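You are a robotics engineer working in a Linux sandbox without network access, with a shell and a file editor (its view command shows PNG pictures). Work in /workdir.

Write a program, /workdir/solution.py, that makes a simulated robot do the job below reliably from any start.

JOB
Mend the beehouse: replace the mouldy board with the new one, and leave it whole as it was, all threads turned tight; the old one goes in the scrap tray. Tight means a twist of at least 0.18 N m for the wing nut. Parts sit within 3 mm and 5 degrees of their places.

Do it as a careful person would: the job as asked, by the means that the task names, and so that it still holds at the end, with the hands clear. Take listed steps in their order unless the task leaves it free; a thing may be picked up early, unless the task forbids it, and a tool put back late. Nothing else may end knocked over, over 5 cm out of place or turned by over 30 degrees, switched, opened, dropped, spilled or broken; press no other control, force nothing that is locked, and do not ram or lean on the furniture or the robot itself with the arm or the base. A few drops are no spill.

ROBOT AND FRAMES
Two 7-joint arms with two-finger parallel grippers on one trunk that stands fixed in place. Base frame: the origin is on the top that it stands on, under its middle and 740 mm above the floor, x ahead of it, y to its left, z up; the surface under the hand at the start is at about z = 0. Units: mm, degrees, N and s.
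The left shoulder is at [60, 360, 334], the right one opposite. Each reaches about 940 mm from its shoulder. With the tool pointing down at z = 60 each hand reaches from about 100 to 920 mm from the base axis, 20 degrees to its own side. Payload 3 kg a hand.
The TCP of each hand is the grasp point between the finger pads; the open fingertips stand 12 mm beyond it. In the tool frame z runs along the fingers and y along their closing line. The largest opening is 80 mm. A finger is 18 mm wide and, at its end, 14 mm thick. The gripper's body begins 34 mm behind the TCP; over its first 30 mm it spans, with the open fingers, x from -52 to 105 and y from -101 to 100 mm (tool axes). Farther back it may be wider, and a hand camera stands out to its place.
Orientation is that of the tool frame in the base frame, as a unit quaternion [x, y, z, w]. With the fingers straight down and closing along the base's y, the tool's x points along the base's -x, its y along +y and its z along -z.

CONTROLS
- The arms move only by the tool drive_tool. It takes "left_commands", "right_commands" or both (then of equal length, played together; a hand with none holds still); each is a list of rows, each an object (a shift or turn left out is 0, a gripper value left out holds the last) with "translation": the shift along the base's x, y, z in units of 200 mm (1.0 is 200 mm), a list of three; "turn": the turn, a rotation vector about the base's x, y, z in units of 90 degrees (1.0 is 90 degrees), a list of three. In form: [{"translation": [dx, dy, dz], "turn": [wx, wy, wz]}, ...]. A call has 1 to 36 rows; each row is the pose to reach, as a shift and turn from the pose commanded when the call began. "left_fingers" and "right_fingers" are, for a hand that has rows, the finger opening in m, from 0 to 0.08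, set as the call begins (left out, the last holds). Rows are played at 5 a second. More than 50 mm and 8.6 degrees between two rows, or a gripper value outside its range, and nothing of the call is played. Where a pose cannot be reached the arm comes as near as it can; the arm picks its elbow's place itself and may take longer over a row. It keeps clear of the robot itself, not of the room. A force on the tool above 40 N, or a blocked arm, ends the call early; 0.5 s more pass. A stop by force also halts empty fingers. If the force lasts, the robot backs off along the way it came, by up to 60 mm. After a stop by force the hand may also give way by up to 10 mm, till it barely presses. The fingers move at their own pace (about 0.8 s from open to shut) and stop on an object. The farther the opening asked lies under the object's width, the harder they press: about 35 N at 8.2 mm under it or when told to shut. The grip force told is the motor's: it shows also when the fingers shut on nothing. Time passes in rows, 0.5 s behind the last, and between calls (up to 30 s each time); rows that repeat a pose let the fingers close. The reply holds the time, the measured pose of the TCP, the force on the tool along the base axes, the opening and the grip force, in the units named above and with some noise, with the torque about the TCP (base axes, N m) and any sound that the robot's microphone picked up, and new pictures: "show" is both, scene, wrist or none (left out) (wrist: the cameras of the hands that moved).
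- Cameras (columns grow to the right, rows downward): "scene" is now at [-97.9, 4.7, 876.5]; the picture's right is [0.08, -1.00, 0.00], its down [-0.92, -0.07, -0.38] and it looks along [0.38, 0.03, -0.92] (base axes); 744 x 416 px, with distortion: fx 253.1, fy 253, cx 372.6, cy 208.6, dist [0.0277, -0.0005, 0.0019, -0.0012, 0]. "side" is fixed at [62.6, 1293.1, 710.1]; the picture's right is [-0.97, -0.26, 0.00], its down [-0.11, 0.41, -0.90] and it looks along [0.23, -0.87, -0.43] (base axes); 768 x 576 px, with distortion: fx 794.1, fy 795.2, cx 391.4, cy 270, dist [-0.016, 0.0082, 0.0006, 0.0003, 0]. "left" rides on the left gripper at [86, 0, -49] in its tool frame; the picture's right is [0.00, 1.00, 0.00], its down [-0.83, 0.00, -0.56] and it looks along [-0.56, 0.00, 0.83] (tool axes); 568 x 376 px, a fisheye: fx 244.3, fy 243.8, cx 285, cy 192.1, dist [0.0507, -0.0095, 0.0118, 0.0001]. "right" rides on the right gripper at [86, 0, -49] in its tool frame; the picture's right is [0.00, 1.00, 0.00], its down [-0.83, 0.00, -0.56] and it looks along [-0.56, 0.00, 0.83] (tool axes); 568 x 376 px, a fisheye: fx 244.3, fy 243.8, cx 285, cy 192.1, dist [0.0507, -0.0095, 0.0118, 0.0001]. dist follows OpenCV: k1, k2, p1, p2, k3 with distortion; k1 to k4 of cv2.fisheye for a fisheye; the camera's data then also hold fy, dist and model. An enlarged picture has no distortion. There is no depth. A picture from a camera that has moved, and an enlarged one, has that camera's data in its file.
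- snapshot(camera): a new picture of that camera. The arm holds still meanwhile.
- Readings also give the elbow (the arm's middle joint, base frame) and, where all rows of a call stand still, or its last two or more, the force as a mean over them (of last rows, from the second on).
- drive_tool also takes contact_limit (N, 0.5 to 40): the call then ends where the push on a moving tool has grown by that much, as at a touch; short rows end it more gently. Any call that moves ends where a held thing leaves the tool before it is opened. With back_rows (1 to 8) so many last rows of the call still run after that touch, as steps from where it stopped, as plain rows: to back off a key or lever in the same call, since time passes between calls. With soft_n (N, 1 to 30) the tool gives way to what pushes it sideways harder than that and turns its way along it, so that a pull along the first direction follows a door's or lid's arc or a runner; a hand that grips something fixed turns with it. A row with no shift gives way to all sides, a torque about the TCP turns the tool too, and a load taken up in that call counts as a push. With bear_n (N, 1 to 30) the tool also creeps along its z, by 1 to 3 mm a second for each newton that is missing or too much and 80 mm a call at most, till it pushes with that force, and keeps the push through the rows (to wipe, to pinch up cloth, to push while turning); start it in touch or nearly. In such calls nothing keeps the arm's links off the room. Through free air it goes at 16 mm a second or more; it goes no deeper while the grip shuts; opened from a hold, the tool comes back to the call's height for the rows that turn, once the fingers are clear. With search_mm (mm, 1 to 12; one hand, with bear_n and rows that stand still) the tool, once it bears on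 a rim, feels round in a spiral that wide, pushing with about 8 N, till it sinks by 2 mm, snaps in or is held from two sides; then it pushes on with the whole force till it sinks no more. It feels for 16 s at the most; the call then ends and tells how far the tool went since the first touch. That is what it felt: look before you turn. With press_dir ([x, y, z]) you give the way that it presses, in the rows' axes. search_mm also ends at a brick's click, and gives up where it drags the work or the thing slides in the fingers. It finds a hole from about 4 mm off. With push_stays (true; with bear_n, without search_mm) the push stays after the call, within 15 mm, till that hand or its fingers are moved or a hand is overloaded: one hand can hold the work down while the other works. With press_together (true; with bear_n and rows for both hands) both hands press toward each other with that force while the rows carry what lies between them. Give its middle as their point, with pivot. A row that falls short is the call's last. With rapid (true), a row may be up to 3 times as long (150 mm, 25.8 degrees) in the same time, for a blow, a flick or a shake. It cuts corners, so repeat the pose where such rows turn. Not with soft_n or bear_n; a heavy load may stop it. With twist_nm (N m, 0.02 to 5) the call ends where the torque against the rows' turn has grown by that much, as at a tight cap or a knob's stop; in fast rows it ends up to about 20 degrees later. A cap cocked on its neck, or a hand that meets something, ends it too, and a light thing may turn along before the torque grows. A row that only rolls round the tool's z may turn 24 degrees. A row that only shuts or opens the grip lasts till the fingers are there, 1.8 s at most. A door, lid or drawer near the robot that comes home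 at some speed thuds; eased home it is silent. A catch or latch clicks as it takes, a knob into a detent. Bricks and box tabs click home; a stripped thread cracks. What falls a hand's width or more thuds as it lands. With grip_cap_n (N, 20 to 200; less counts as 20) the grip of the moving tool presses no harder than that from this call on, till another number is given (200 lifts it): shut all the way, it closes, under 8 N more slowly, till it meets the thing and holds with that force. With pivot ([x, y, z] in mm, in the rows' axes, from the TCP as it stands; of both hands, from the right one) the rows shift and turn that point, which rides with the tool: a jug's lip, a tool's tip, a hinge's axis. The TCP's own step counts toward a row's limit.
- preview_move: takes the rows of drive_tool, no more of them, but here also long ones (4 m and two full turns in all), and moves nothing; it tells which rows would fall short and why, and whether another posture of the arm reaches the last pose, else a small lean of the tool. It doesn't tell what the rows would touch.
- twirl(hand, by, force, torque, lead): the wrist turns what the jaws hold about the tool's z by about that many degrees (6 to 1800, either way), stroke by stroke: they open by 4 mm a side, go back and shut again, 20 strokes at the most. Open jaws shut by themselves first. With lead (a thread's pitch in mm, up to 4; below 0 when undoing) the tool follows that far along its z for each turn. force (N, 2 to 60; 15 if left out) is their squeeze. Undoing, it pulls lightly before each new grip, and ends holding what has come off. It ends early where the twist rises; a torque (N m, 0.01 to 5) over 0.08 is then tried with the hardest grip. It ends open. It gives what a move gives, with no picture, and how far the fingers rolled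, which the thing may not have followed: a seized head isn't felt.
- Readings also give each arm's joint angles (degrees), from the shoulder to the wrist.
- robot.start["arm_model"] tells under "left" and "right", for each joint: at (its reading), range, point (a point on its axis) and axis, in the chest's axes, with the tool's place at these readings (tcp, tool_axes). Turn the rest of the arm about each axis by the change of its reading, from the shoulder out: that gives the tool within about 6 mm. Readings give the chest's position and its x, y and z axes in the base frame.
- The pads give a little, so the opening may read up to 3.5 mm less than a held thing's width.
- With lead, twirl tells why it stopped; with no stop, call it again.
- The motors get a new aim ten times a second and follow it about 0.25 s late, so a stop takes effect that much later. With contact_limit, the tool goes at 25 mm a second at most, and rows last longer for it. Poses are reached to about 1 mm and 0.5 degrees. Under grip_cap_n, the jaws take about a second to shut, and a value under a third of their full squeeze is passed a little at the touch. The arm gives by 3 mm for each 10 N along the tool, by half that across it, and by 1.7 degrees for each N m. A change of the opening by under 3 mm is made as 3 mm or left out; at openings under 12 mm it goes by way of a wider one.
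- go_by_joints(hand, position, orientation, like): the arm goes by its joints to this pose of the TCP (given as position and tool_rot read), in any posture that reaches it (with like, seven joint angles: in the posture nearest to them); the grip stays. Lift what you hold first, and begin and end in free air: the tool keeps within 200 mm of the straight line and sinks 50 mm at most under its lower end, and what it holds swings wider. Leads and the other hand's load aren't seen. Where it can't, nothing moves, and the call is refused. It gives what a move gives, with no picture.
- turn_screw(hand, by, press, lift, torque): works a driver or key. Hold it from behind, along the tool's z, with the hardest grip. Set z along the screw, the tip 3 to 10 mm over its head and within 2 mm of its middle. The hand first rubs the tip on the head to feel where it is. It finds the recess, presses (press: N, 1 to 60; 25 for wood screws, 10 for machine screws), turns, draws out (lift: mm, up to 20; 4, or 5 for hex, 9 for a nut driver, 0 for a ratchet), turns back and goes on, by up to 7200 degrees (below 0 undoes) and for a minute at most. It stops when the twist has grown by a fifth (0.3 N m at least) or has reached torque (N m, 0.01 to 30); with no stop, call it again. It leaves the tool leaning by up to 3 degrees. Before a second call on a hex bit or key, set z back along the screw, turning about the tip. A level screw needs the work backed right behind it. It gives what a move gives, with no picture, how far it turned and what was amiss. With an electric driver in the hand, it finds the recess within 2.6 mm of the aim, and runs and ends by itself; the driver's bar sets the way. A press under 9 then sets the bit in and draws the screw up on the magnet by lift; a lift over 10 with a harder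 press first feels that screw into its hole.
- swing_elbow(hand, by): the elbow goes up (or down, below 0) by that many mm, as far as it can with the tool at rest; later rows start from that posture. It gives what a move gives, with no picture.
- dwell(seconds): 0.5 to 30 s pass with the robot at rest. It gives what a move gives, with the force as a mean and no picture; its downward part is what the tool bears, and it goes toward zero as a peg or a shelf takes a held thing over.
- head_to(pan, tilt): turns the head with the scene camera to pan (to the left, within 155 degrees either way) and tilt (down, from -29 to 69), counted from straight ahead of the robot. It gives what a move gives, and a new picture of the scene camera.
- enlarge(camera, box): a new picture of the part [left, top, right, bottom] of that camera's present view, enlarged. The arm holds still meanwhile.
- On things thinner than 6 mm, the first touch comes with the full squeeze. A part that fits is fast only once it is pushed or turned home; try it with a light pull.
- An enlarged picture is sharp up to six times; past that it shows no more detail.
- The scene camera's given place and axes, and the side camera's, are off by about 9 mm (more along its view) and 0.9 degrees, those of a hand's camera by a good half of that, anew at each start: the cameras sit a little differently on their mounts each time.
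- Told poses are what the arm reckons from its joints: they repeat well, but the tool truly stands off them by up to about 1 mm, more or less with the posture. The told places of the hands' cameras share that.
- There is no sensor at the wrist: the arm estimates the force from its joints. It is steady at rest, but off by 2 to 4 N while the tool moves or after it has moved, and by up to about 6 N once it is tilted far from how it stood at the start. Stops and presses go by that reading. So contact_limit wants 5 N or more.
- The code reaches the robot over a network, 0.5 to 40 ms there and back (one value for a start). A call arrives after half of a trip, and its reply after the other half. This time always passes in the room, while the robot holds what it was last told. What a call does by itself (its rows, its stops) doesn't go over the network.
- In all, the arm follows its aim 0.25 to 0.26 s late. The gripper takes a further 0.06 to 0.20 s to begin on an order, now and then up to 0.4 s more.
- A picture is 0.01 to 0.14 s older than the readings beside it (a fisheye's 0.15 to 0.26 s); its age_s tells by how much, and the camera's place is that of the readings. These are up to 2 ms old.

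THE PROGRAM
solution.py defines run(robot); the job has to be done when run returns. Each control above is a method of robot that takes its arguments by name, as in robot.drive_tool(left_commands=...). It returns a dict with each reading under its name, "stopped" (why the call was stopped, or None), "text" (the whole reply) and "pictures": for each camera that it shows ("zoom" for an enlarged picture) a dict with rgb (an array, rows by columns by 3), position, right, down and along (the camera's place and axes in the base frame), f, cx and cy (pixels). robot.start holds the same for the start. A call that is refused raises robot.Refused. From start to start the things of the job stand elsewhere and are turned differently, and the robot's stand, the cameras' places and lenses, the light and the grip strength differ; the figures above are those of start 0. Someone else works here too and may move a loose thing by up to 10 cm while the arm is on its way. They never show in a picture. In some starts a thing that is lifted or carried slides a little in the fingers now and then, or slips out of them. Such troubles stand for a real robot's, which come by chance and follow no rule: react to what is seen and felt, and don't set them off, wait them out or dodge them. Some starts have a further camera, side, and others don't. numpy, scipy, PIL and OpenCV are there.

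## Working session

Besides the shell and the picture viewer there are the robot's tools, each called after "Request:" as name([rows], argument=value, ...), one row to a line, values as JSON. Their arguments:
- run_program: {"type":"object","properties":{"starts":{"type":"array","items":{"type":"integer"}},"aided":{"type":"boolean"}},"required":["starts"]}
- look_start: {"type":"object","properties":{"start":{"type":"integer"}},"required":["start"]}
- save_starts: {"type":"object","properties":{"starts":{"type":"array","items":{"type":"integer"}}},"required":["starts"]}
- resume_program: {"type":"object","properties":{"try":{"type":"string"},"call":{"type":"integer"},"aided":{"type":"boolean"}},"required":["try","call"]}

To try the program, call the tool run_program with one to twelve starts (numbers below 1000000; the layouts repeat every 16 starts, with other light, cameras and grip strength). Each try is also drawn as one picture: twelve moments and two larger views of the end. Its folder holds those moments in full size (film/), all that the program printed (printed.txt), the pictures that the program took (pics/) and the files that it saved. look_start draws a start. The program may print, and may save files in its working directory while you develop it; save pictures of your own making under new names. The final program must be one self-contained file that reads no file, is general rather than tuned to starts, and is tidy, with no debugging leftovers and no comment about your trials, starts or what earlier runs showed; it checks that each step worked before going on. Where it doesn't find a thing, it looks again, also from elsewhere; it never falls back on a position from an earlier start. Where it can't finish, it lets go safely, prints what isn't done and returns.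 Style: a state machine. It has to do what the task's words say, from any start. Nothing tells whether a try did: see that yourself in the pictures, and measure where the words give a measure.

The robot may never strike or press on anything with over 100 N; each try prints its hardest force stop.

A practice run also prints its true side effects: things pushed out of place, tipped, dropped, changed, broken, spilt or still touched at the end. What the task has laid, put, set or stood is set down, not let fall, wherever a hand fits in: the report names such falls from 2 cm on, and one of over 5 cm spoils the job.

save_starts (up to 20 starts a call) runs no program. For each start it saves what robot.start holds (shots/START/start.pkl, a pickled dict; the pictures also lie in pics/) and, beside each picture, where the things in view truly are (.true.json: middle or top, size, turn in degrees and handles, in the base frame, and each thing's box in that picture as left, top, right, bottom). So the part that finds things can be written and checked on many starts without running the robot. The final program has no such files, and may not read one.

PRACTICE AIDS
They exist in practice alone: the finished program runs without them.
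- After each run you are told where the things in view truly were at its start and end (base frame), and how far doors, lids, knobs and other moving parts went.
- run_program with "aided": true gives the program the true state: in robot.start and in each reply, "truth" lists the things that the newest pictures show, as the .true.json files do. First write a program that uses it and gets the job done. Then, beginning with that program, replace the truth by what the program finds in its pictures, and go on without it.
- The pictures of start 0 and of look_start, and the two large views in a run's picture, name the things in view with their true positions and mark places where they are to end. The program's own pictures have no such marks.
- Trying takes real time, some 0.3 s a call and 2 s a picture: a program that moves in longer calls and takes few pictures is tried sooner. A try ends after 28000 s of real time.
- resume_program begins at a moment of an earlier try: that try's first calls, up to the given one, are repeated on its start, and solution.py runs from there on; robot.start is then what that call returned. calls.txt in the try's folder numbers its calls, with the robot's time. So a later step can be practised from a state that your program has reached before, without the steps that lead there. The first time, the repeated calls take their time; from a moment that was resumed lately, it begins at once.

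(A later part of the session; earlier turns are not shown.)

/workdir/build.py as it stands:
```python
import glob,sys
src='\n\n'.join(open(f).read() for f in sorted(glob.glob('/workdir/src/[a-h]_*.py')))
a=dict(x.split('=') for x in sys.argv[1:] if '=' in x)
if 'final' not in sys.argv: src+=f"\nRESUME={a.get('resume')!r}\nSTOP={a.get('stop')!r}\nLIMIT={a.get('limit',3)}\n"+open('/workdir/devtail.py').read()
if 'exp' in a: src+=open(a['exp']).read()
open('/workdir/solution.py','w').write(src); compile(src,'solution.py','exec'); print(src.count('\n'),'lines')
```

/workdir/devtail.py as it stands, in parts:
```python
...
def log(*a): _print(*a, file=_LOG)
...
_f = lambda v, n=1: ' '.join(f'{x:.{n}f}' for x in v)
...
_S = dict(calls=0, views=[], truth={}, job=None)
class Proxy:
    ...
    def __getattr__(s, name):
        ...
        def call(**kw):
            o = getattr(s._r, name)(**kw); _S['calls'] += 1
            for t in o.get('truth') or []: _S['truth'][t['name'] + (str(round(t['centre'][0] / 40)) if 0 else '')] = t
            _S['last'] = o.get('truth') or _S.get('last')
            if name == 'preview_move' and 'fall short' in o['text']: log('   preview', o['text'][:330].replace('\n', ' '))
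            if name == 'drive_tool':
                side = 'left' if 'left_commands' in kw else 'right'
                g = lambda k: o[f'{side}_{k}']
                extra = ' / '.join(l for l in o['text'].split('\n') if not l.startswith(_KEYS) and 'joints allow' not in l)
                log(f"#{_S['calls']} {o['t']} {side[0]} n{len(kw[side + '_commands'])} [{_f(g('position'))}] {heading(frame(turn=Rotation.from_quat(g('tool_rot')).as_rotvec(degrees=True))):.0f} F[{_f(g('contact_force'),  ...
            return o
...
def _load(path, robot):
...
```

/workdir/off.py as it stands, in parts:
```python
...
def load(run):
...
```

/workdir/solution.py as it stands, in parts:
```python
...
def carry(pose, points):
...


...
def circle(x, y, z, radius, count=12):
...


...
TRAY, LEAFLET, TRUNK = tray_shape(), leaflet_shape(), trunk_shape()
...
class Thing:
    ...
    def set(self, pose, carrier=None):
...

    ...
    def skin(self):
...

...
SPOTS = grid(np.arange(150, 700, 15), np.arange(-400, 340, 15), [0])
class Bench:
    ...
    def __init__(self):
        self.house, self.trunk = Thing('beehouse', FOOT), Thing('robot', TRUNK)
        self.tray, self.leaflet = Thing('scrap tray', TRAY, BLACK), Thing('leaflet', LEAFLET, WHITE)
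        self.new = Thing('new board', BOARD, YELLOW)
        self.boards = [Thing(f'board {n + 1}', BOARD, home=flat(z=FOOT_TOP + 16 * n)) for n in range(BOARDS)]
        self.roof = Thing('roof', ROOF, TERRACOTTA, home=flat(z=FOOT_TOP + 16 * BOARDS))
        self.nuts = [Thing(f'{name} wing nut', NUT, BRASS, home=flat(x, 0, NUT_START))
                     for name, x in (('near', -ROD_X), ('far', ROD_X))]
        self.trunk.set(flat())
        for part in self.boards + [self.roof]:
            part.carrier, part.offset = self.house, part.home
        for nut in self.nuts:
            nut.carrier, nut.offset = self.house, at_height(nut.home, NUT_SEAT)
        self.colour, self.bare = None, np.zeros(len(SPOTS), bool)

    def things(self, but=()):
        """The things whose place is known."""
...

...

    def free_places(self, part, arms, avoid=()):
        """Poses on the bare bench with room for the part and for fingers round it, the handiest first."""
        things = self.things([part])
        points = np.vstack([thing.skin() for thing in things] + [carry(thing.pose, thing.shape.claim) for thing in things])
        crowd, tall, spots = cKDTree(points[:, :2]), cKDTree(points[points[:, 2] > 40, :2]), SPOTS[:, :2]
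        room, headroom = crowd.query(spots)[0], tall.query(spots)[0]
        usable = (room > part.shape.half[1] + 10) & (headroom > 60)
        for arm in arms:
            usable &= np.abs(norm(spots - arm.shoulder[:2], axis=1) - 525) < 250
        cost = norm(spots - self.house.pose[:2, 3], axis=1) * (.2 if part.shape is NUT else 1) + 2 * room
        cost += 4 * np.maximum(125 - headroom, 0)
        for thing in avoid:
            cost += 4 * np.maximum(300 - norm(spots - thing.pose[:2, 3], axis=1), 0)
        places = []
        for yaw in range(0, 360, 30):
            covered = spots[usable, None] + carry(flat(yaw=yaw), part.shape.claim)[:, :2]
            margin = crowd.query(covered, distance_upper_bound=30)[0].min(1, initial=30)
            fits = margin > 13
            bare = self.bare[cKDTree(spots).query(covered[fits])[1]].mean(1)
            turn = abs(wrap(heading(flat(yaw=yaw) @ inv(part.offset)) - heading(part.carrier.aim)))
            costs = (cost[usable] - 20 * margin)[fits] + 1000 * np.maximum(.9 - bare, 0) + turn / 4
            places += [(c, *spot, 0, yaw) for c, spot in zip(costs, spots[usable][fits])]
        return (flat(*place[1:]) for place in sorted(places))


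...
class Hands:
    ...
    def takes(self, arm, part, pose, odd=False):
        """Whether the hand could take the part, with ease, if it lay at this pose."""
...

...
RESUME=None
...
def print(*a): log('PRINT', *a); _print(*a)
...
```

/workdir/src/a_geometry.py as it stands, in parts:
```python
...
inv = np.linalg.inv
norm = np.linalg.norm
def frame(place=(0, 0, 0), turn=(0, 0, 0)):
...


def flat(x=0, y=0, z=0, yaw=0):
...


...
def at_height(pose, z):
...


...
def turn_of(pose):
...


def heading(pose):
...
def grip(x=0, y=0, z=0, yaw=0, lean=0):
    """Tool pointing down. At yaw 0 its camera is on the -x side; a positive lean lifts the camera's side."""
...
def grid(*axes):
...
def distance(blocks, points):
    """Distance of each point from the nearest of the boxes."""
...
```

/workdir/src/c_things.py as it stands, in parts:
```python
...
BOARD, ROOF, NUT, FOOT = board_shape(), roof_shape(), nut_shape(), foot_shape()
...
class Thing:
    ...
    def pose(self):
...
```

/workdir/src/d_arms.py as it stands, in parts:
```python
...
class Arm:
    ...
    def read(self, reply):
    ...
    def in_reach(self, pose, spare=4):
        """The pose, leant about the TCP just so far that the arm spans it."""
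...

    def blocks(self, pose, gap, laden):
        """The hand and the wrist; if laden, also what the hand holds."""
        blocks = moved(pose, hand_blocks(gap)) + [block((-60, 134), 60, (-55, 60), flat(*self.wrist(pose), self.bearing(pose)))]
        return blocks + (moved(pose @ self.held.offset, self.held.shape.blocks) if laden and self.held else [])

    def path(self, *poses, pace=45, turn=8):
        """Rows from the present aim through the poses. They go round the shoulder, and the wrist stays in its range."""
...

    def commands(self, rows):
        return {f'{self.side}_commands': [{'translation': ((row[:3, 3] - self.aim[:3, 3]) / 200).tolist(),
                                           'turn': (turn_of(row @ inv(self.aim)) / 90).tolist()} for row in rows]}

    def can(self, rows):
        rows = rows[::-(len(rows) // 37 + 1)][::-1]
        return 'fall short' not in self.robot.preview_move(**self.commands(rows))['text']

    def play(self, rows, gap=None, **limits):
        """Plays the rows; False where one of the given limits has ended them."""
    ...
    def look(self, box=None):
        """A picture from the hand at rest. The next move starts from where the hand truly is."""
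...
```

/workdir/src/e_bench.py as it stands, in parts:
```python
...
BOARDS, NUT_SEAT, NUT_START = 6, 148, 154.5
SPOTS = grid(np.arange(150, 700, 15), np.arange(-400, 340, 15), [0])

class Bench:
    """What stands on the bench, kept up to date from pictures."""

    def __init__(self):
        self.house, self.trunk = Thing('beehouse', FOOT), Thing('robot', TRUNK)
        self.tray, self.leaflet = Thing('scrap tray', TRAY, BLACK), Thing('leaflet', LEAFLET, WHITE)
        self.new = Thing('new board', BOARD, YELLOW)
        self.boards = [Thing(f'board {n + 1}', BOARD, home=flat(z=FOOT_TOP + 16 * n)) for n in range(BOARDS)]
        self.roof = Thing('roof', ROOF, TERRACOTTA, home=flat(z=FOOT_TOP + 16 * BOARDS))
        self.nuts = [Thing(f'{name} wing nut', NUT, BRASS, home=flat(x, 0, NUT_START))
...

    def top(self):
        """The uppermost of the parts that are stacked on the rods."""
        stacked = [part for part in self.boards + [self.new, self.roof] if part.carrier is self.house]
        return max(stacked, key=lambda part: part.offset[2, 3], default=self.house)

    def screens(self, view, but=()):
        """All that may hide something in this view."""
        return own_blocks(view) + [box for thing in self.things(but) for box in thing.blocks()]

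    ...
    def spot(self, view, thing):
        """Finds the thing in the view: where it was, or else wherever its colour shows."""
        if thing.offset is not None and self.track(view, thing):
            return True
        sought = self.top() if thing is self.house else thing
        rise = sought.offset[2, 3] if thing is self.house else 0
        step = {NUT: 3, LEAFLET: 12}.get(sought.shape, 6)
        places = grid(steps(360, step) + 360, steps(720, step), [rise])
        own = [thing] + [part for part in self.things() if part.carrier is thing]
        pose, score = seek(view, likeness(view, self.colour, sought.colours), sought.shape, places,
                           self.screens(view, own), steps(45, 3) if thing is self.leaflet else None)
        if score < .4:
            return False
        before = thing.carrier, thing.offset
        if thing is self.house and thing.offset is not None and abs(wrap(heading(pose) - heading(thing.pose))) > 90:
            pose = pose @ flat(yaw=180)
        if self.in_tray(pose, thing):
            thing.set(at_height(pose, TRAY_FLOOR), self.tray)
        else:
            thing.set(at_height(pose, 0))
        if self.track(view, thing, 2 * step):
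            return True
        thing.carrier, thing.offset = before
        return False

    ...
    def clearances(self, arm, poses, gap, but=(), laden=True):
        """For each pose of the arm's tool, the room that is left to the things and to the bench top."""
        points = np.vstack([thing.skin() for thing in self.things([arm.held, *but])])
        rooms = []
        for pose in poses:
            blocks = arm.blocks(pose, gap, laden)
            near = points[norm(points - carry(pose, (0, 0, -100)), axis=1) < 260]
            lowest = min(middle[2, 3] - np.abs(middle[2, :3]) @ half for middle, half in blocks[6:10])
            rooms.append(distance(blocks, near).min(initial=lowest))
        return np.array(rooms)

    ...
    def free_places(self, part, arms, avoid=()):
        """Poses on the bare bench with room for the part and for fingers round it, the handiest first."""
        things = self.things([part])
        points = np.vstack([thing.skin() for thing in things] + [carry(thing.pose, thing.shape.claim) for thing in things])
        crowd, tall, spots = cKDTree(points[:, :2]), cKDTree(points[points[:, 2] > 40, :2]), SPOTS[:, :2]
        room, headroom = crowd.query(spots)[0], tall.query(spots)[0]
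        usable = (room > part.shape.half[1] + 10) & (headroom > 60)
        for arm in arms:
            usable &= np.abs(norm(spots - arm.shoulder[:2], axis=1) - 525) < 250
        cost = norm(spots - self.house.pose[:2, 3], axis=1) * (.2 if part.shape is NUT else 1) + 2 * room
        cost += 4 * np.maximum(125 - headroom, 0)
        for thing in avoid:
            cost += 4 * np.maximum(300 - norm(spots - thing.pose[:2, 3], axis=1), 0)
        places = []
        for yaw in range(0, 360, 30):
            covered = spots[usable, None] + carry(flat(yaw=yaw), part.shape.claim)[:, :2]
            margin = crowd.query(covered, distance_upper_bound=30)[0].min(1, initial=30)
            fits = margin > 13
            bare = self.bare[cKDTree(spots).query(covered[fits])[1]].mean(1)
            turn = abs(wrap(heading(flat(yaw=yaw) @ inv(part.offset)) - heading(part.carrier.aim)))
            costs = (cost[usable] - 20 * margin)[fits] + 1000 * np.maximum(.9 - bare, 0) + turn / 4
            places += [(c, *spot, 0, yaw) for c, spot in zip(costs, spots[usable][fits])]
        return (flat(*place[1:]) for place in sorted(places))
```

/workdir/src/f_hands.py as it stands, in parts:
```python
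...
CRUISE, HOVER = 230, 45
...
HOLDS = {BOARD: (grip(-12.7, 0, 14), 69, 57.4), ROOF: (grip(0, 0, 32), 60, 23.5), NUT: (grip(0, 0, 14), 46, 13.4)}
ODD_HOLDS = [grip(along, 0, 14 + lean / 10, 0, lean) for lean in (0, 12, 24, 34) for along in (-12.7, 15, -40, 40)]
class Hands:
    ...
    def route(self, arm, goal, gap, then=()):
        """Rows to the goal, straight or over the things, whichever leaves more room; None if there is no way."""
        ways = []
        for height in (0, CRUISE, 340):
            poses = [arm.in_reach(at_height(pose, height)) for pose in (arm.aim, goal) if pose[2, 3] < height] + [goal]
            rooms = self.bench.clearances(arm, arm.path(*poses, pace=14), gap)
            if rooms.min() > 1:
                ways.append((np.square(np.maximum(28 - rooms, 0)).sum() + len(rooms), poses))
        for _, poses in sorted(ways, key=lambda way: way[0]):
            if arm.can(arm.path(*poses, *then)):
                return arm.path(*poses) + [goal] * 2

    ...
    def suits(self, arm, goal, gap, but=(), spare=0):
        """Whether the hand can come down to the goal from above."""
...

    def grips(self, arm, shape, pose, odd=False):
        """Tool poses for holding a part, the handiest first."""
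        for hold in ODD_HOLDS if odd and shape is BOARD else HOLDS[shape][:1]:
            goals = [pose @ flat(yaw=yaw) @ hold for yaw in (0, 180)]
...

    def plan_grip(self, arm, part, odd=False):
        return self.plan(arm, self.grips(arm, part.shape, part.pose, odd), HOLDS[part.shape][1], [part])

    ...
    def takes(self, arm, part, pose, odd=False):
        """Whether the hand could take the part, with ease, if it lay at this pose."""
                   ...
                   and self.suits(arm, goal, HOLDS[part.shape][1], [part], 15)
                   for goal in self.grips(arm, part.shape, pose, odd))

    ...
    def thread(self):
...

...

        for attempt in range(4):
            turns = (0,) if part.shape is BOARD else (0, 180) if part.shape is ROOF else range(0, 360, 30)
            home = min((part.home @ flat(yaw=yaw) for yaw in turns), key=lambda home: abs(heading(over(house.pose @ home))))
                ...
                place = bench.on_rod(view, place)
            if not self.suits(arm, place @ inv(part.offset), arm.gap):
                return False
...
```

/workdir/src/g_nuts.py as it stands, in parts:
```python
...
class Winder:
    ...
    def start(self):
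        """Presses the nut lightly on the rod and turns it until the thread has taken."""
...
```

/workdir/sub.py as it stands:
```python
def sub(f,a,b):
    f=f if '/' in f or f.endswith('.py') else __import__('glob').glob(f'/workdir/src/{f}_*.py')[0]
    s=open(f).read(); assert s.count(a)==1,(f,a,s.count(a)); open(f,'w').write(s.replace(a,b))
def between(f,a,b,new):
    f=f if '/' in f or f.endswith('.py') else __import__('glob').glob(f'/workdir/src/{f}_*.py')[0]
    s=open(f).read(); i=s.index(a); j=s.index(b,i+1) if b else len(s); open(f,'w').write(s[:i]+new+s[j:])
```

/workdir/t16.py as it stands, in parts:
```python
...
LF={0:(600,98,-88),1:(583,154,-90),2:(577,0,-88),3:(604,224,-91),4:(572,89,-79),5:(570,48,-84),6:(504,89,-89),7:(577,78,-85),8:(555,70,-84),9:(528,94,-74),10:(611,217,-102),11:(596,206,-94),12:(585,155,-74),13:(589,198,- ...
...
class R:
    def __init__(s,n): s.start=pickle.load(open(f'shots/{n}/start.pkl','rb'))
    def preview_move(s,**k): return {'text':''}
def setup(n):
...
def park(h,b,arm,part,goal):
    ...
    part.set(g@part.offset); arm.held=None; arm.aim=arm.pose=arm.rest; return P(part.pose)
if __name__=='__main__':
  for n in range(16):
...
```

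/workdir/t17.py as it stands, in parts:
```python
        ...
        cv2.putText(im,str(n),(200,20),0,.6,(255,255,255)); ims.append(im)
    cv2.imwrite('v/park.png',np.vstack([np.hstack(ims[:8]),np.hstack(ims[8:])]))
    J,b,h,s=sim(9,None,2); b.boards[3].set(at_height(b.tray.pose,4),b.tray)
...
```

```bash
cd /workdir && L(){ sed -n "/== $2/,\$p" runs/016_start$1/log.txt | cut -c1-${3:-150}; }; L 11 restack | grep -v look | head -48; echo START 13; L 13 restack | grep -E "hold|track|lower|==|Mishap|stopped|^>"
```

```text
== restack at call 205
> seize right new board 
#208 355.9 r n14 [285.6 -7.4 59.5] 90 F[0 1 -1] T0.00 g68.9 j4 e597  
   end 1.87
   track new board True 0.73 [285.5 5.8 0.0 90.1] err[-0.5 0.8 0.0 0.1] tilt0
#210 357.3 r n2 [285.8 -6.6 35.8] 90 F[-0 0 -1] T-0.02 g68.9 j9 e579  
#211 358.8 r n5 [285.9 -6.8 13.6] 90 F[0 -1 -0] T-0.19 g68.9 j13 e564  
#212 360.4 r n2 [285.9 -6.9 13.7] 90 F[0 -1 -0] T-0.20 g57.2 j13 e564  
#213 362.6 r n8 [285.7 -7.3 58.6] 90 F[-1 -0 -2] T-0.16 g57.2 j4 e596  
   fit [-0.4 -0.2  1.3] [-0.1 -0.3 -0.1] 0.77
   hold new board [-12.3  -0.2  12.7] err[-0.2 -0.0 0.8 0.4] tilt0
> thread
#216 366.5 r n14 [271.7 139.9 193.9] 0 F[-1 1 -0] T-0.20 g57.2 j79 e623  
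   fit [ 0.  -0.  -0.1] [-0.1  0.1 -0. ] 0.88
   hold new board [-12.4  -0.2  12.8] err[-1.0 0.7 1.0 0.1] tilt1
   track beehouse True 0.95 [284.7 219.5 0.0 -0.1] err[0.7 0.5 -70.0 -0.1] tilt0
#219 368.9 r n6 [272.8 219.8 198.2] 0 F[0 0 -1] T-0.09 g57.2 j87 e583  
   fit [-0. -0. -0.] [-0.1  0.  -0. ] 0.92
   hold new board [-12.4  -0.2  12.8] err[0.1 0.7 0.3 0.2] tilt0
PRINT Mishap: the new board does not go on the rods as it is held
== recover at call 220
#221 370.9 r n5 [272.2 219.6 230.0] 0 F[-0 -0 -1] T-0.08 g57.2 j85 e594  
   fit [-0.  0. -0.] [-0.  0. -0.] 0.9
   hold new board [-12.3  -0.2  12.9] err[-0.5 0.5 1.1 0.1] tilt0
> set_down right 
#224 375.8 r n18 [285.5 -22.4 58.2] 90 F[-1 -1 0] T-0.12 g57.2 j-8 e614  
   fit [-0.2  0.   0.1] [-0.  0. -0.] 0.85
   hold new board [-12.2  -0.2  12.7] err[-0.4 -0.3 1.4 -0.1] tilt0
#226 377.3 r n3 [285.0 -21.8 26.6] 90 F[-1 -0 -1] T0.10 g57.2 j-0 e594  
#227 378.8 r n4 [285.3 -21.5 13.5] 90 F[-1 -1 -0] T-0.03 g57.2 j2 e585 stopped in row 4 (right hand): the force on the tool changed by as much as was 
   lower 0.7
#228 380.7 r n6 [284.4 -22.1 58.1] 90 F[-0 0 -0] T-0.11 g69.3 j-8 e614  
   end 1.59
   track new board True 0.81 [285.5 -9.0 0.0 89.9] err[-0.5 1.0 0.0 -0.1] tilt0
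== restack at call 229
> seize right new board 
#232 382.6 r n3 [286.0 -21.8 59.5] 90 F[-1 -1 -1] T-0.05 g69.3 j-8 e615  
   end 1.74
   track new board True 0.87 [285.6 -9.1 0.0 89.9] err[-0.4 0.9 0.0 -0.1] tilt0
#234 384.0 r n2 [285.9 -21.7 36.1] 90 F[1 0 -0] T-0.07 g69.3 j-2 e600  
#235 385.5 r n5 [285.4 -20.8 13.8] 90 F[-0 -1 0] T-0.18 g69.3 j3 e585  
#236 387.2 r n2 [285.5 -21.8 13.6] 90 F[-1 -0 0] T-0.17 g57.2 j3 e585  
#237 389.3 r n8 [285.4 -22.1 58.5] 90 F[1 1 -1] T-0.07 g57.2 j-7 e615  
   fit [-0.1 -0.1  1.2] [-0.  -0.1 -0. ] 0.85
   hold new board [-12.6  -0.1  12.8] err[-0.5 -0.5 0.7 -0.0] tilt0
> thread
#240 393.1 r n14 [272.5 139.9 194.3] -0 F[0 0 -0] T-0.13 g57.2 j74 e628  
   fit [-0.  -0.  -0.1] [ 0.   0.1 -0. ] 0.88
START 13
== restack at call 175
> seize right new board 
   track new board True 0.96 [331.1 384.6 0.0 -76.1] err[0.1 -0.4 0.0 -0.1] tilt0
   hold new board [-12.1  -0.1  13.6] err[0.0 -0.1 -0.1 -0.2] tilt0
> thread
   hold new board [-12.1  -0.1  13.5] err[0.2 -0.3 0.0 -0.2] tilt1
   track beehouse True 0.9 [235.1 119.1 0.0 -0.4] err[0.1 0.1 -70.0 -0.4] tilt0
   hold new board [-12.3  -0.1  13.5] err[-0.3 -0.0 1.0 -0.3] tilt0
#192 338.5 r n22 [248.1 119.5 84.0] 179 F[-0 0 -0] T-0.04 g57.4 j-81 e575 stopped in row 22 (right hand): the force on the tool changed by as much as 
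   lower 0.5
   track beehouse True 0.77 [235.1 119.4 0.0 -0.4] err[0.1 0.4 -70.0 -0.4] tilt0
== restack at call 194
> seize right board 5 
   track board 5 True 1.0 [541.3 -340.3 0.0 0.1] err[0.3 -0.3 0.0 0.1] tilt0
   hold board 5 [-13.   -0.1  13.5] err[0.0 -0.1 0.3 0.1] tilt0
> thread
   hold board 5 [-13.   -0.2  13.5] err[-0.5 -0.7 0.5 -0.2] tilt0
   track beehouse True 0.83 [235.4 119.1 0.0 0.0] err[0.4 0.1 -70.0 0.0] tilt0
   hold board 5 [-13.2  -0.1  13.6] err[-0.0 0.1 0.7 -0.4] tilt0
#211 368.3 r n18 [222.1 119.2 100.1] -0 F[-1 -2 1] T-0.08 g57.4 j42 e586 stopped in row 18 (right hand): the force on the tool changed by as much as w
   lower 0.4
   track beehouse True 0.74 [235.5 119.3 0.0 -0.0] err[0.5 0.3 -70.0 -0.0] tilt0
== restack at call 213
> seize right board 6 
   track board 6 True 0.92 [345.7 -295.4 0.0 0.3] err[-0.3 -0.4 0.0 0.3] tilt0
   hold board 6 [-12.3  -0.1  13.5] err[-0.1 0.3 0.8 0.5] tilt4
> thread
   hold board 6 [-12.4  -0.1  13.6] err[-0.6 -0.3 0.3 -0.0] tilt0
   track beehouse True 0.84 [235.6 119.0 0.0 0.1] err[0.6 -0.0 -70.0 0.1] tilt0
   hold board 6 [-12.5  -0.1  13.6] err[-0.5 -0.6 0.4 -0.1] tilt0
PRINT Mishap: the board 6 does not go on the rods as it is held
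== recover at call 228
   hold board 6 [-12.5  -0.1  13.6] err[0.1 0.2 0.9 -0.1] tilt0
> set_down right 
   hold board 6 [-12.5  -0.2  13.6] err[0.1 -0.2 0.7 0.4] tilt0
#235 397.9 r n4 [362.1 261.0 14.1] -0 F[-1 -0 -1] T0.02 g57.4 j38 e423 stopped in row 4 (right hand): the force on the tool changed by as much as was 
   lower 0.6
   track board 6 True 0.98 [374.9 261.1 0.0 -0.1] err[-0.1 0.1 0.0 -0.1] tilt0
== restack at call 237
> seize right board 6 
   track board 6 True 1.0 [375.1 260.9 0.0 -0.1] err[0.1 -0.1 0.0 -0.1] tilt0
   hold board 6 [-12.6  -0.1  13.3] err[-0.1 -0.2 0.5 -0.0] tilt0
> thread
   hold board 6 [-12.7  -0.2  13.3] err[-0.2 0.1 0.8 -0.1] tilt0
   track beehouse True 0.86 [235.6 118.9 0.0 0.1] err[0.6 -0.1 -70.0 0.1] tilt0
   hold board 6 [-12.8  -0.2  13.4] err[-0.5 -0.2 0.6 0.3] tilt0
PRINT Mishap: the board 6 does not go on the rods as it is held
```

View /workdir/runs/016_start1/film.png

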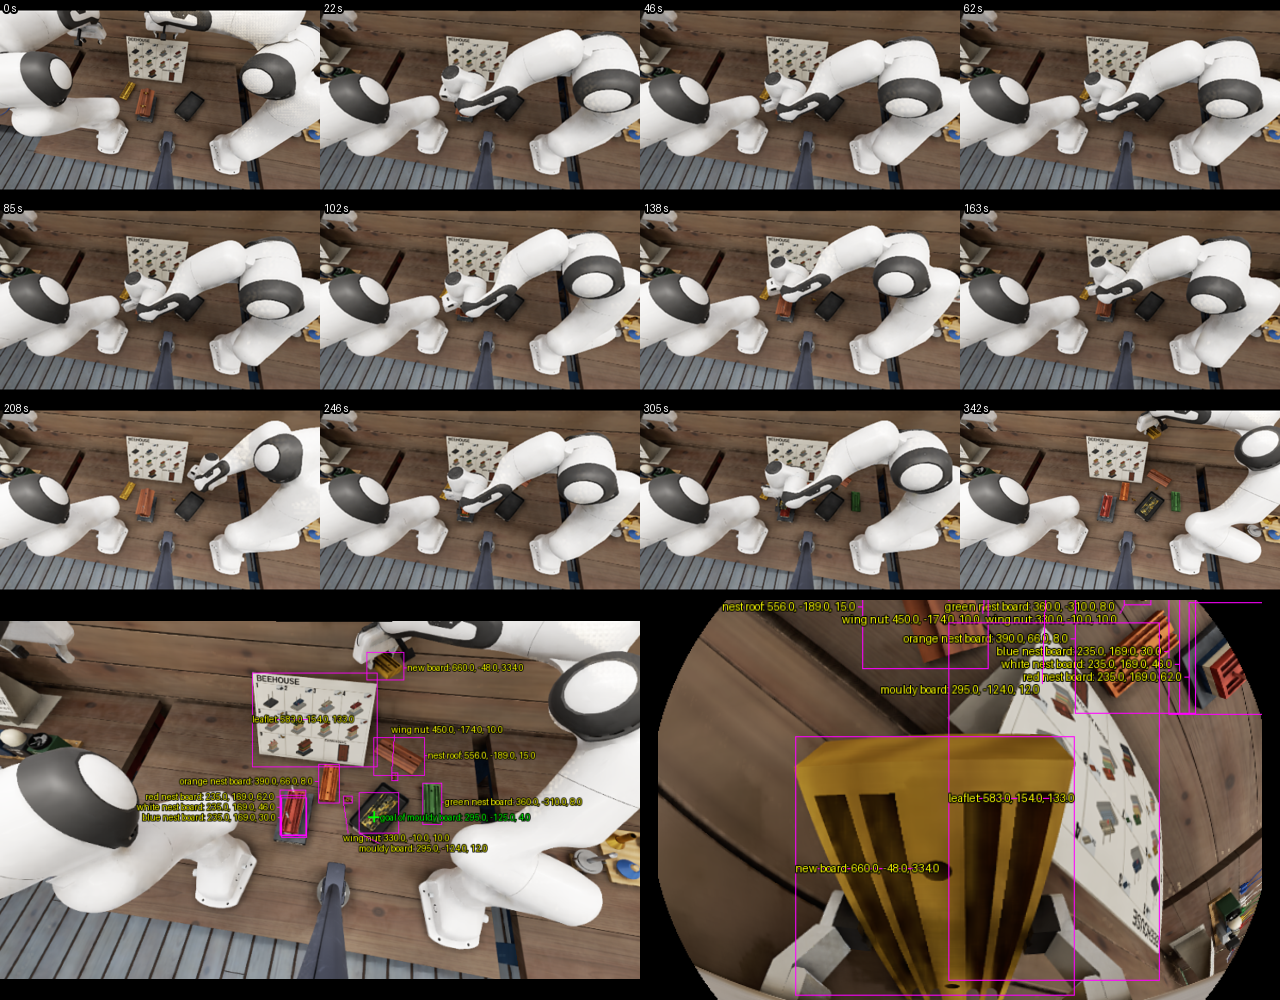

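View /workdir/runs/016_start9/film.png

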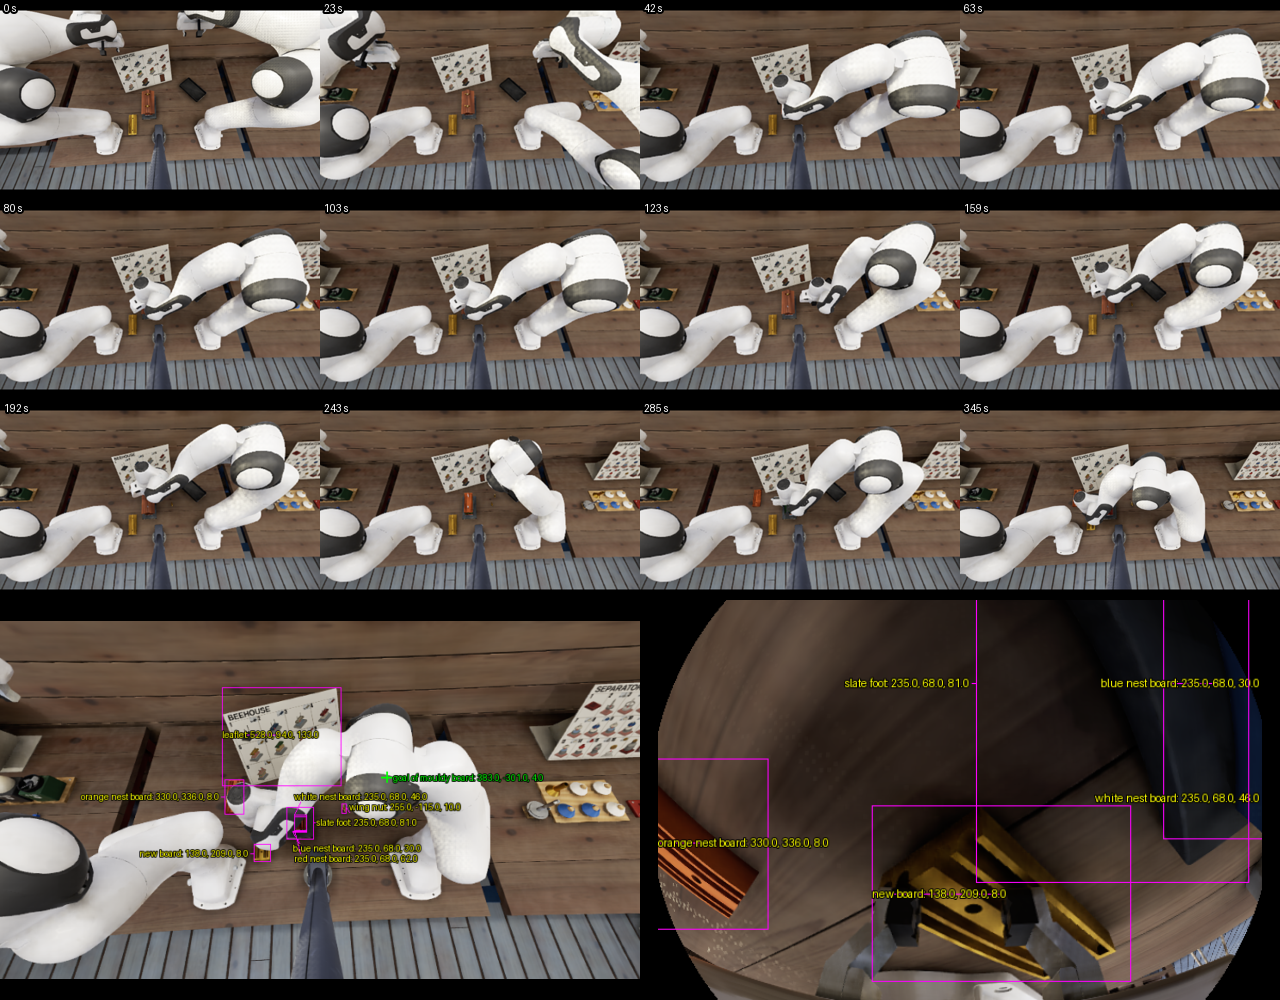

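```bash
cd /workdir && cat > t20.py <<'E'
from t16 import *
ims=[]
for n in range(16):
    p=pickle.load(open(f'shots/{n}/start.pkl','rb'))['pictures']['scene']
    R_=np.stack([p['right'],p['down'],p['along']],1); K=np.array([[p['f'],0,p['cx']],[0,p.get('fy',p['f']),p['cy']],[0,0,1]])
    g=grid(np.arange(950,400,-3),np.arange(700,-700,-3),[0]); c=(g-p['position'])@R_
    uv=cv2.projectPoints(c,np.zeros(3),np.zeros(3),K,np.array(p['dist']))[0].reshape(184,-1,2).astype(np.float32)
    im=cv2.remap(p['rgb'][...,::-1].copy(),uv,None,cv2.INTER_CUBIC); im=(255*(im/255)**.6).astype(np.uint8)
    for x in (600,700,800): 
        im[(950-x)//3,::8]=(255,255,0); cv2.putText(im,str(x),(0,(950-x)//3),0,.35,(255,255,0))
    for y in (-400,400): im[::8,(700-y)//3]=(255,255,0)
    cv2.putText(im,f'{n} {LF[n]}',(200,12),0,.4,(255,255,255)); ims.append(im)
cv2.imwrite('v/a.png',np.vstack([np.hstack(ims[i:i+4]) for i in range(0,16,4)]))
E
python t20.py
```

```text
(no output)
```

View /workdir/v/a.png

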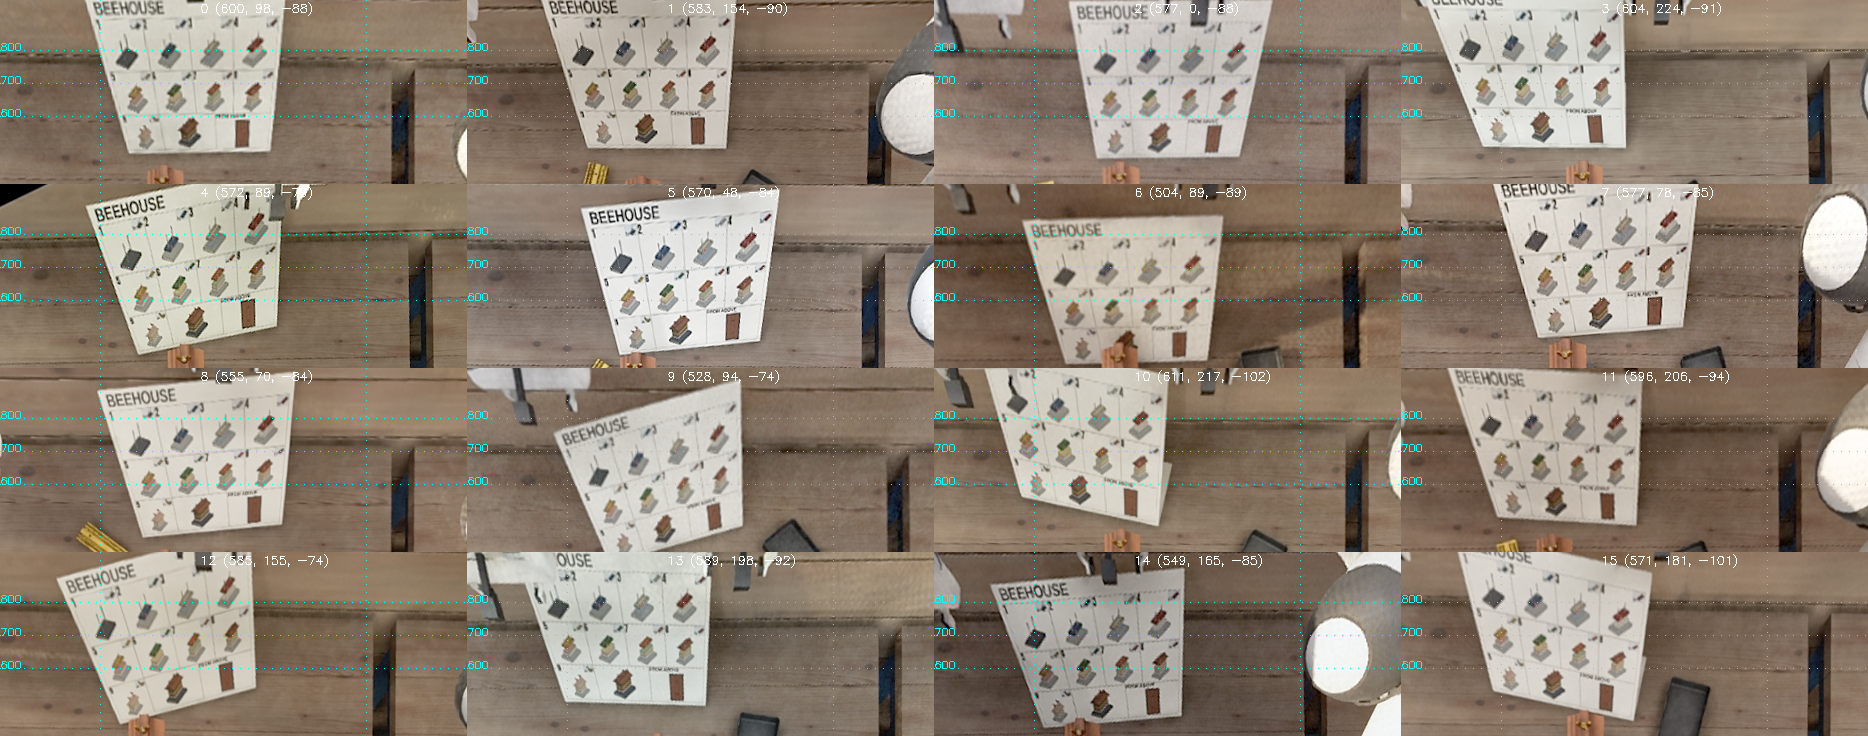

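```bash
cd /workdir
python - <<'E'
from sub import *
between('d',"    def commands(","    def can(",'''    def commands(self, rows):
        commands, last = [], np.zeros(3)
        for row in rows:
            turn = turn_of(row @ inv(self.aim))
            last = min(turn, turn * (1 - 360 / (norm(turn) + 1e-9)), key=lambda way: norm(way - last))
            commands.append({'translation': ((row - self.aim)[:3, 3] / 200).tolist(), 'turn': (last / 90).tolist()})
        return {f'{self.side}_commands': commands}

''')
sub('d',"    def blocks(self, pose, gap, laden):",'''    def midway(self, goal, height):
        """A pose half way to the goal, drawn in towards the shoulder."""
        bearing, roll = ((angle(self.aim) + angle(goal)) / 2 for angle in (self.bearing, self.roll))
        return flat(*self.shoulder[:2], height, bearing) @ grip(430, 0, 0, roll - 45 * self.sign)

    def blocks(self, pose, gap, laden):''')
between('f',"        ways = []\n","            rooms = self","""        up, down = ([arm.in_reach(at_height(pose, CRUISE))] * bool(pose[2, 3] < CRUISE) for pose in (arm.aim, goal))
        ways = []
        for poses in ([goal], up + down + [goal], up + [arm.midway(goal, CRUISE + 20)] + down + [goal]):
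""")
sub('e',"SPOTS = grid(np.arange(150, 700, 15), np.arange(-400, 340, 15), [0])","WALL, BENCH_END = 715, -395  # the working room ends here, ahead and to the right\nSPOTS = grid(np.arange(150, WALL, 15), np.arange(BENCH_END, 340, 15), [0])")
between('e',"            lowest = min(","        return np.array(rooms)","""            extents = np.array([np.abs(middle[:3, :3]) @ half * (1, 0, -1) + middle[:3, 3] for middle, half in blocks])
            rooms.append(min(distance(blocks, near).min(initial=WALL - extents[:, 0].max()), extents[6:10, 2].min()))
""")
sub('e',"the room that is left to the things and to the bench top.","the room that is left to the things, the wall and the bench top.")
sub('e',"            fits = margin > 13\n","            fits = (margin > 13) & (covered[..., 0] < WALL - 20).all(1) & (covered[..., 1] > BENCH_END).all(1)\n")
sub('e',"        if thing is self.house and thing.offset is not None and abs(","        if thing.offset is not None and abs(")
sub('f',"if not self.suits(arm, place @ inv(part.offset), arm.gap):","if not self.suits(arm, place @ inv(part.offset), arm.gap, bench.stack()):")
between('e',"    def top(self):","    def screens(",'''    def stack(self):
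        return [part for part in self.boards + [self.new, self.roof] if part.carrier is self.house]

    def top(self):
        """The uppermost of the parts that are stacked on the rods."""
        return max(self.stack(), key=lambda part: part.offset[2, 3], default=self.house)

''')
sub('f',"turns = (0,) if part.shape is BOARD else (0, 180) if part.shape is ROOF else range(0, 360, 30)","turns = range(0, 360, 30) if part.shape is NUT else (0,)")
between('f',"    def grips(","    def plan_grip(",'''    def grips(self, arm, part, pose, odd=False):
        """Tool poses for holding a part, the handiest first: a stacked part so that the camera faces away from the robot."""
        def effort(turned):
            if part.shape is NUT or odd or part.home is None:
                return abs(arm.roll(pose @ turned))
            return abs(heading(self.bench.house.pose @ part.home @ turned))

        for hold in ODD_HOLDS if odd and part.shape is BOARD else HOLDS[part.shape][:1]:
            yield from (pose @ turned for turned in sorted((hold, flat(yaw=180) @ hold), key=effort))

''')
sub('f',"self.grips(arm, part.shape, part.pose, odd)","self.grips(arm, part, part.pose, odd)")
sub('f',"self.grips(arm, part.shape, pose, odd)","self.grips(arm, part, pose, odd)")
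sub('devtail.py',"j{g('joint angles')[6]:.0f} e{g('elbow')[2]:.0f}\", (o['stopped'] or '')[:90]","j[{_f(g('joint angles'), 0)}]\", (o['stopped'] or '').replace('stopped in ', '').replace(' hand): the force on the tool', '')[:50]")
E
python t17.py None 2
cat > x2.py <<'E'

def run(robot):
    robot = Proxy(robot); job = _load(RESUME, robot); _S['job'] = job; h = job.hands; R = h.right
    R.read(robot.start); R.aim = R.pose; log(robot.start['text'])
    try:
        for i in range(8):
            R.play(R.path(frame((11, 4.7, 0)) @ R.aim, pace=6), bear_n=8)
            R.look()
    except Mishap as e:
        log(e); o = robot.dwell(seconds=1); log(o['text'])
    robot.snapshot(camera='scene')
    try: robot.snapshot(camera='side')
    except Exception: pass
    pickle.dump(_S['views'], open('data.pkl', 'wb'))
E
python build.py exp=x2.py resume=/workdir/runs/016_start9/job_190.pkl; sed -n 196,204p runs/016_start9/calls.txt | cut -c1-200; ls runs/016_start9/job*
```

```text
0: direct (360,-20,30) (405,-95,120) (420,-200,30) (540,-275,30) (420,325,30)  3.8
1: direct (315,-5,60) (390,-260,120) (510,-230,-60) (390,70,-0) NONE  4.0
2: direct (345,-50,60) (375,-140,90) (360,-275,30) (510,-335,30) (465,280,-0)  3.4
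3: direct (375,-50,60) (375,325,150) (495,-110,90) (435,-275,-0) (600,-260,60)  3.7
4: left->(315,-50,-0) (405,-125,120) (390,-215,90) (285,295,90) (360,-320,-0) (510,-260,90)  3.3
5: left->(375,-185,180) (360,-290,90) (390,-365,90) (375,325,-0) (510,-290,-0) NONE  3.8
6: direct (255,-65,0) (300,-155,90) (540,-260,-60) NONE NONE  3.7
7: left->(285,-5,90) (390,-80,90) (450,-290,120) (345,325,-0) (570,-260,-60) NONE  3.2
8: left->(285,-20,-90) (375,-125,60) (375,-245,150) (330,325,150) (480,-275,30) (600,-335,30)  3.8
9: stuck (390,-155,120) (330,-110,120) (570,-245,-60) (315,325,30) NONE  2.7
10: left->(315,-65,180) (405,-140,120) (480,-95,30) (285,295,90) (420,280,90) (555,-185,30)  3.6
11: left->(285,10,90) (390,55,60) (435,-245,120) (495,-125,-60) (570,-275,30) (360,-335,-30)  4.0
12: left->(285,40,-90) (360,-50,150) (405,25,60) (420,-140,60) (540,-185,60) (360,-305,-0)  4.0
13: direct (375,-35,90) (435,-275,90) (525,-140,90) (600,-305,-0) (405,160,60)  3.9
14: left->(285,10,90) (390,-110,30) (405,-200,90) (525,-185,90) (375,-305,-0) (615,-335,-0)  4.0
15: left->(390,295,120) (300,-50,150) (390,-260,90) (555,-305,30) NONE NONE  2.9
drag right (51,208,102,0) [-180.    0.    0.] 2.2794322967529297
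1481 lines
196 333.2 s preview_move
197 338.7 s drive_tool
198 338.7 s snapshot
199 340.2 s drive_tool
200 341.8 s drive_tool
201 344.0 s drive_tool
202 345.1 s drive_tool
runs/016_start9/job_0.pkl
runs/016_start9/job_118.pkl
runs/016_start9/job_133.pkl
runs/016_start9/job_151.pkl
runs/016_start9/job_169.pkl
runs/016_start9/job_172.pkl
runs/016_start9/job_190.pkl
runs/016_start9/job_201.pkl
runs/016_start9/job_24.pkl
runs/016_start9/job_71.pkl
```

```bash
cd /workdir && cp solution.py x2_solution.py && python - <<'E'
from sub import *
between('e',"    def free_places(",None,'''    def free_places(self, part, arms, margin, avoid=()):
        """Poses on the bare bench with this margin round the part and the fingers; those that waste least room first."""
        poses = {thing: thing.pose for thing in self.things([part])}
        claims = [carry(pose, thing.shape.claim) for thing, pose in [*poses.items(), *self.reserved.items()] if thing is not part]
        points = np.vstack([thing.skin() for thing in poses] + claims)
        crowd, tall, spots = cKDTree(points[:, :2]), cKDTree(points[points[:, 2] > 40, :2]), SPOTS[:, :2]
        usable = (crowd.query(spots)[0] > part.shape.half[1] + margin) & (tall.query(spots)[0] > 60)
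        for arm in arms:
            usable &= np.abs(norm(spots - arm.shoulder[:2], axis=1) - 525) < 250
        spots = spots[usable]
        cost = np.zeros(len(spots)) + sum(np.maximum(300 - norm(spots - thing.pose[:2, 3], axis=1), 0) for thing in avoid)
        places = []
        for yaw in range(0, 180, 15):
            covered = spots[:, None] + carry(flat(yaw=yaw), part.shape.claim)[:, :2]
            edge = np.minimum(WALL - covered[..., 0], covered[..., 1] - BENCH_END + margin)
            room = np.minimum(crowd.query(covered, distance_upper_bound=150)[0], np.minimum(edge, 150))
            fits = room.min(1) > margin
            bare = self.bare[cKDTree(SPOTS[:, :2]).query(covered[fits])[1]].mean(1)
            costs = (cost + room.mean(1))[fits] + 300 * np.maximum(.9 - bare, 0)
            places += [(c, *spot, 0, yaw) for c, spot in zip(costs, spots[fits])]
        return (flat(*place[1:]) for place in sorted(places))
''')
sub('e',"        self.colour, self.bare = None, np.zeros(len(SPOTS), bool)","        self.colour, self.bare, self.reserved = None, np.zeros(len(SPOTS), bool), {}")
E
cat > t21.py <<'E'
from t16 import *
import sys
def sim(n,seed=None):
    t=time.time(); J,b,h=setup(n); s=f'{n}: '
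    if seed is not None:
        r=np.random.default_rng(seed*16+n); p=b.tray.pose
        for _ in range(50):
            q=frame((*r.uniform(-70,70,2),0))@p
            if b.room(TRAY,q,[b.tray])>15: b.tray.set(q); break
    direct=h.takes(h.right,b.new,b.new.pose); relay=not direct and n!=9
    parts=[b.new]*relay+[b.roof,b.boards[5],b.boards[4]]+b.nuts
    for margin in (30,22,14):
        b.reserved={}
        for part in parts:
            arms=[h.right]+[h.left]*(part is b.new)
            pl=next((p for p in b.free_places(part,arms,margin,[b.new]*(n==9)) if all(h.takes(a,part,p,a is h.left) for a in arms)),None)
            if pl is None: break
            b.reserved[part]=pl
        else: break
    else: margin=None
    for part,p in b.reserved.items(): part.set(p)
    return J,b,h,s+f'{margin} {len(b.reserved)}/{len(parts)} {time.time()-t:.0f}s'
if __name__=='__main__':
    ims=[]
    for n in range(16):
        J,b,h,s=sim(n,eval(sys.argv[1])); print(s,end=' | ')
        im=np.zeros((330,240,3),np.uint8)
        for i,t in enumerate(b.things()):
            for x,y,z in t.skin(): cv2.circle(im,(int((x+50)/3.5),int((620-y)/3.5)),1,(0,255,255) if t is b.new else (0,0,255) if t.shape is NUT else (0,200,0) if t.shape is BOARD else (0,120,255) if t.shape is ROOF else (200,200,200),-1)
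        cv2.putText(im,str(n),(200,20),0,.6,(255,255,255)); ims.append(im)
    cv2.imwrite('v/park.png',np.vstack([np.hstack(ims[:8]),np.hstack(ims[8:])]))
E
python t21.py None
```

```text
0: 30 6/6 2s | 1: 30 5/5 1s | 2: 30 5/5 1s | 3: 30 5/5 2s | 4: 30 6/6 1s | 5: 14 6/6 2s | 6: 22 5/5 1s | 7: 22 6/6 3s | 8: 30 6/6 1s | 9: 30 5/5 1s | 10: 30 6/6 2s | 11: 30 6/6 2s | 12: 30 6/6 2s | 13: 30 6/6 1s | 14: 30 6/6 2s | 15: 22 6/6 3s | 
```

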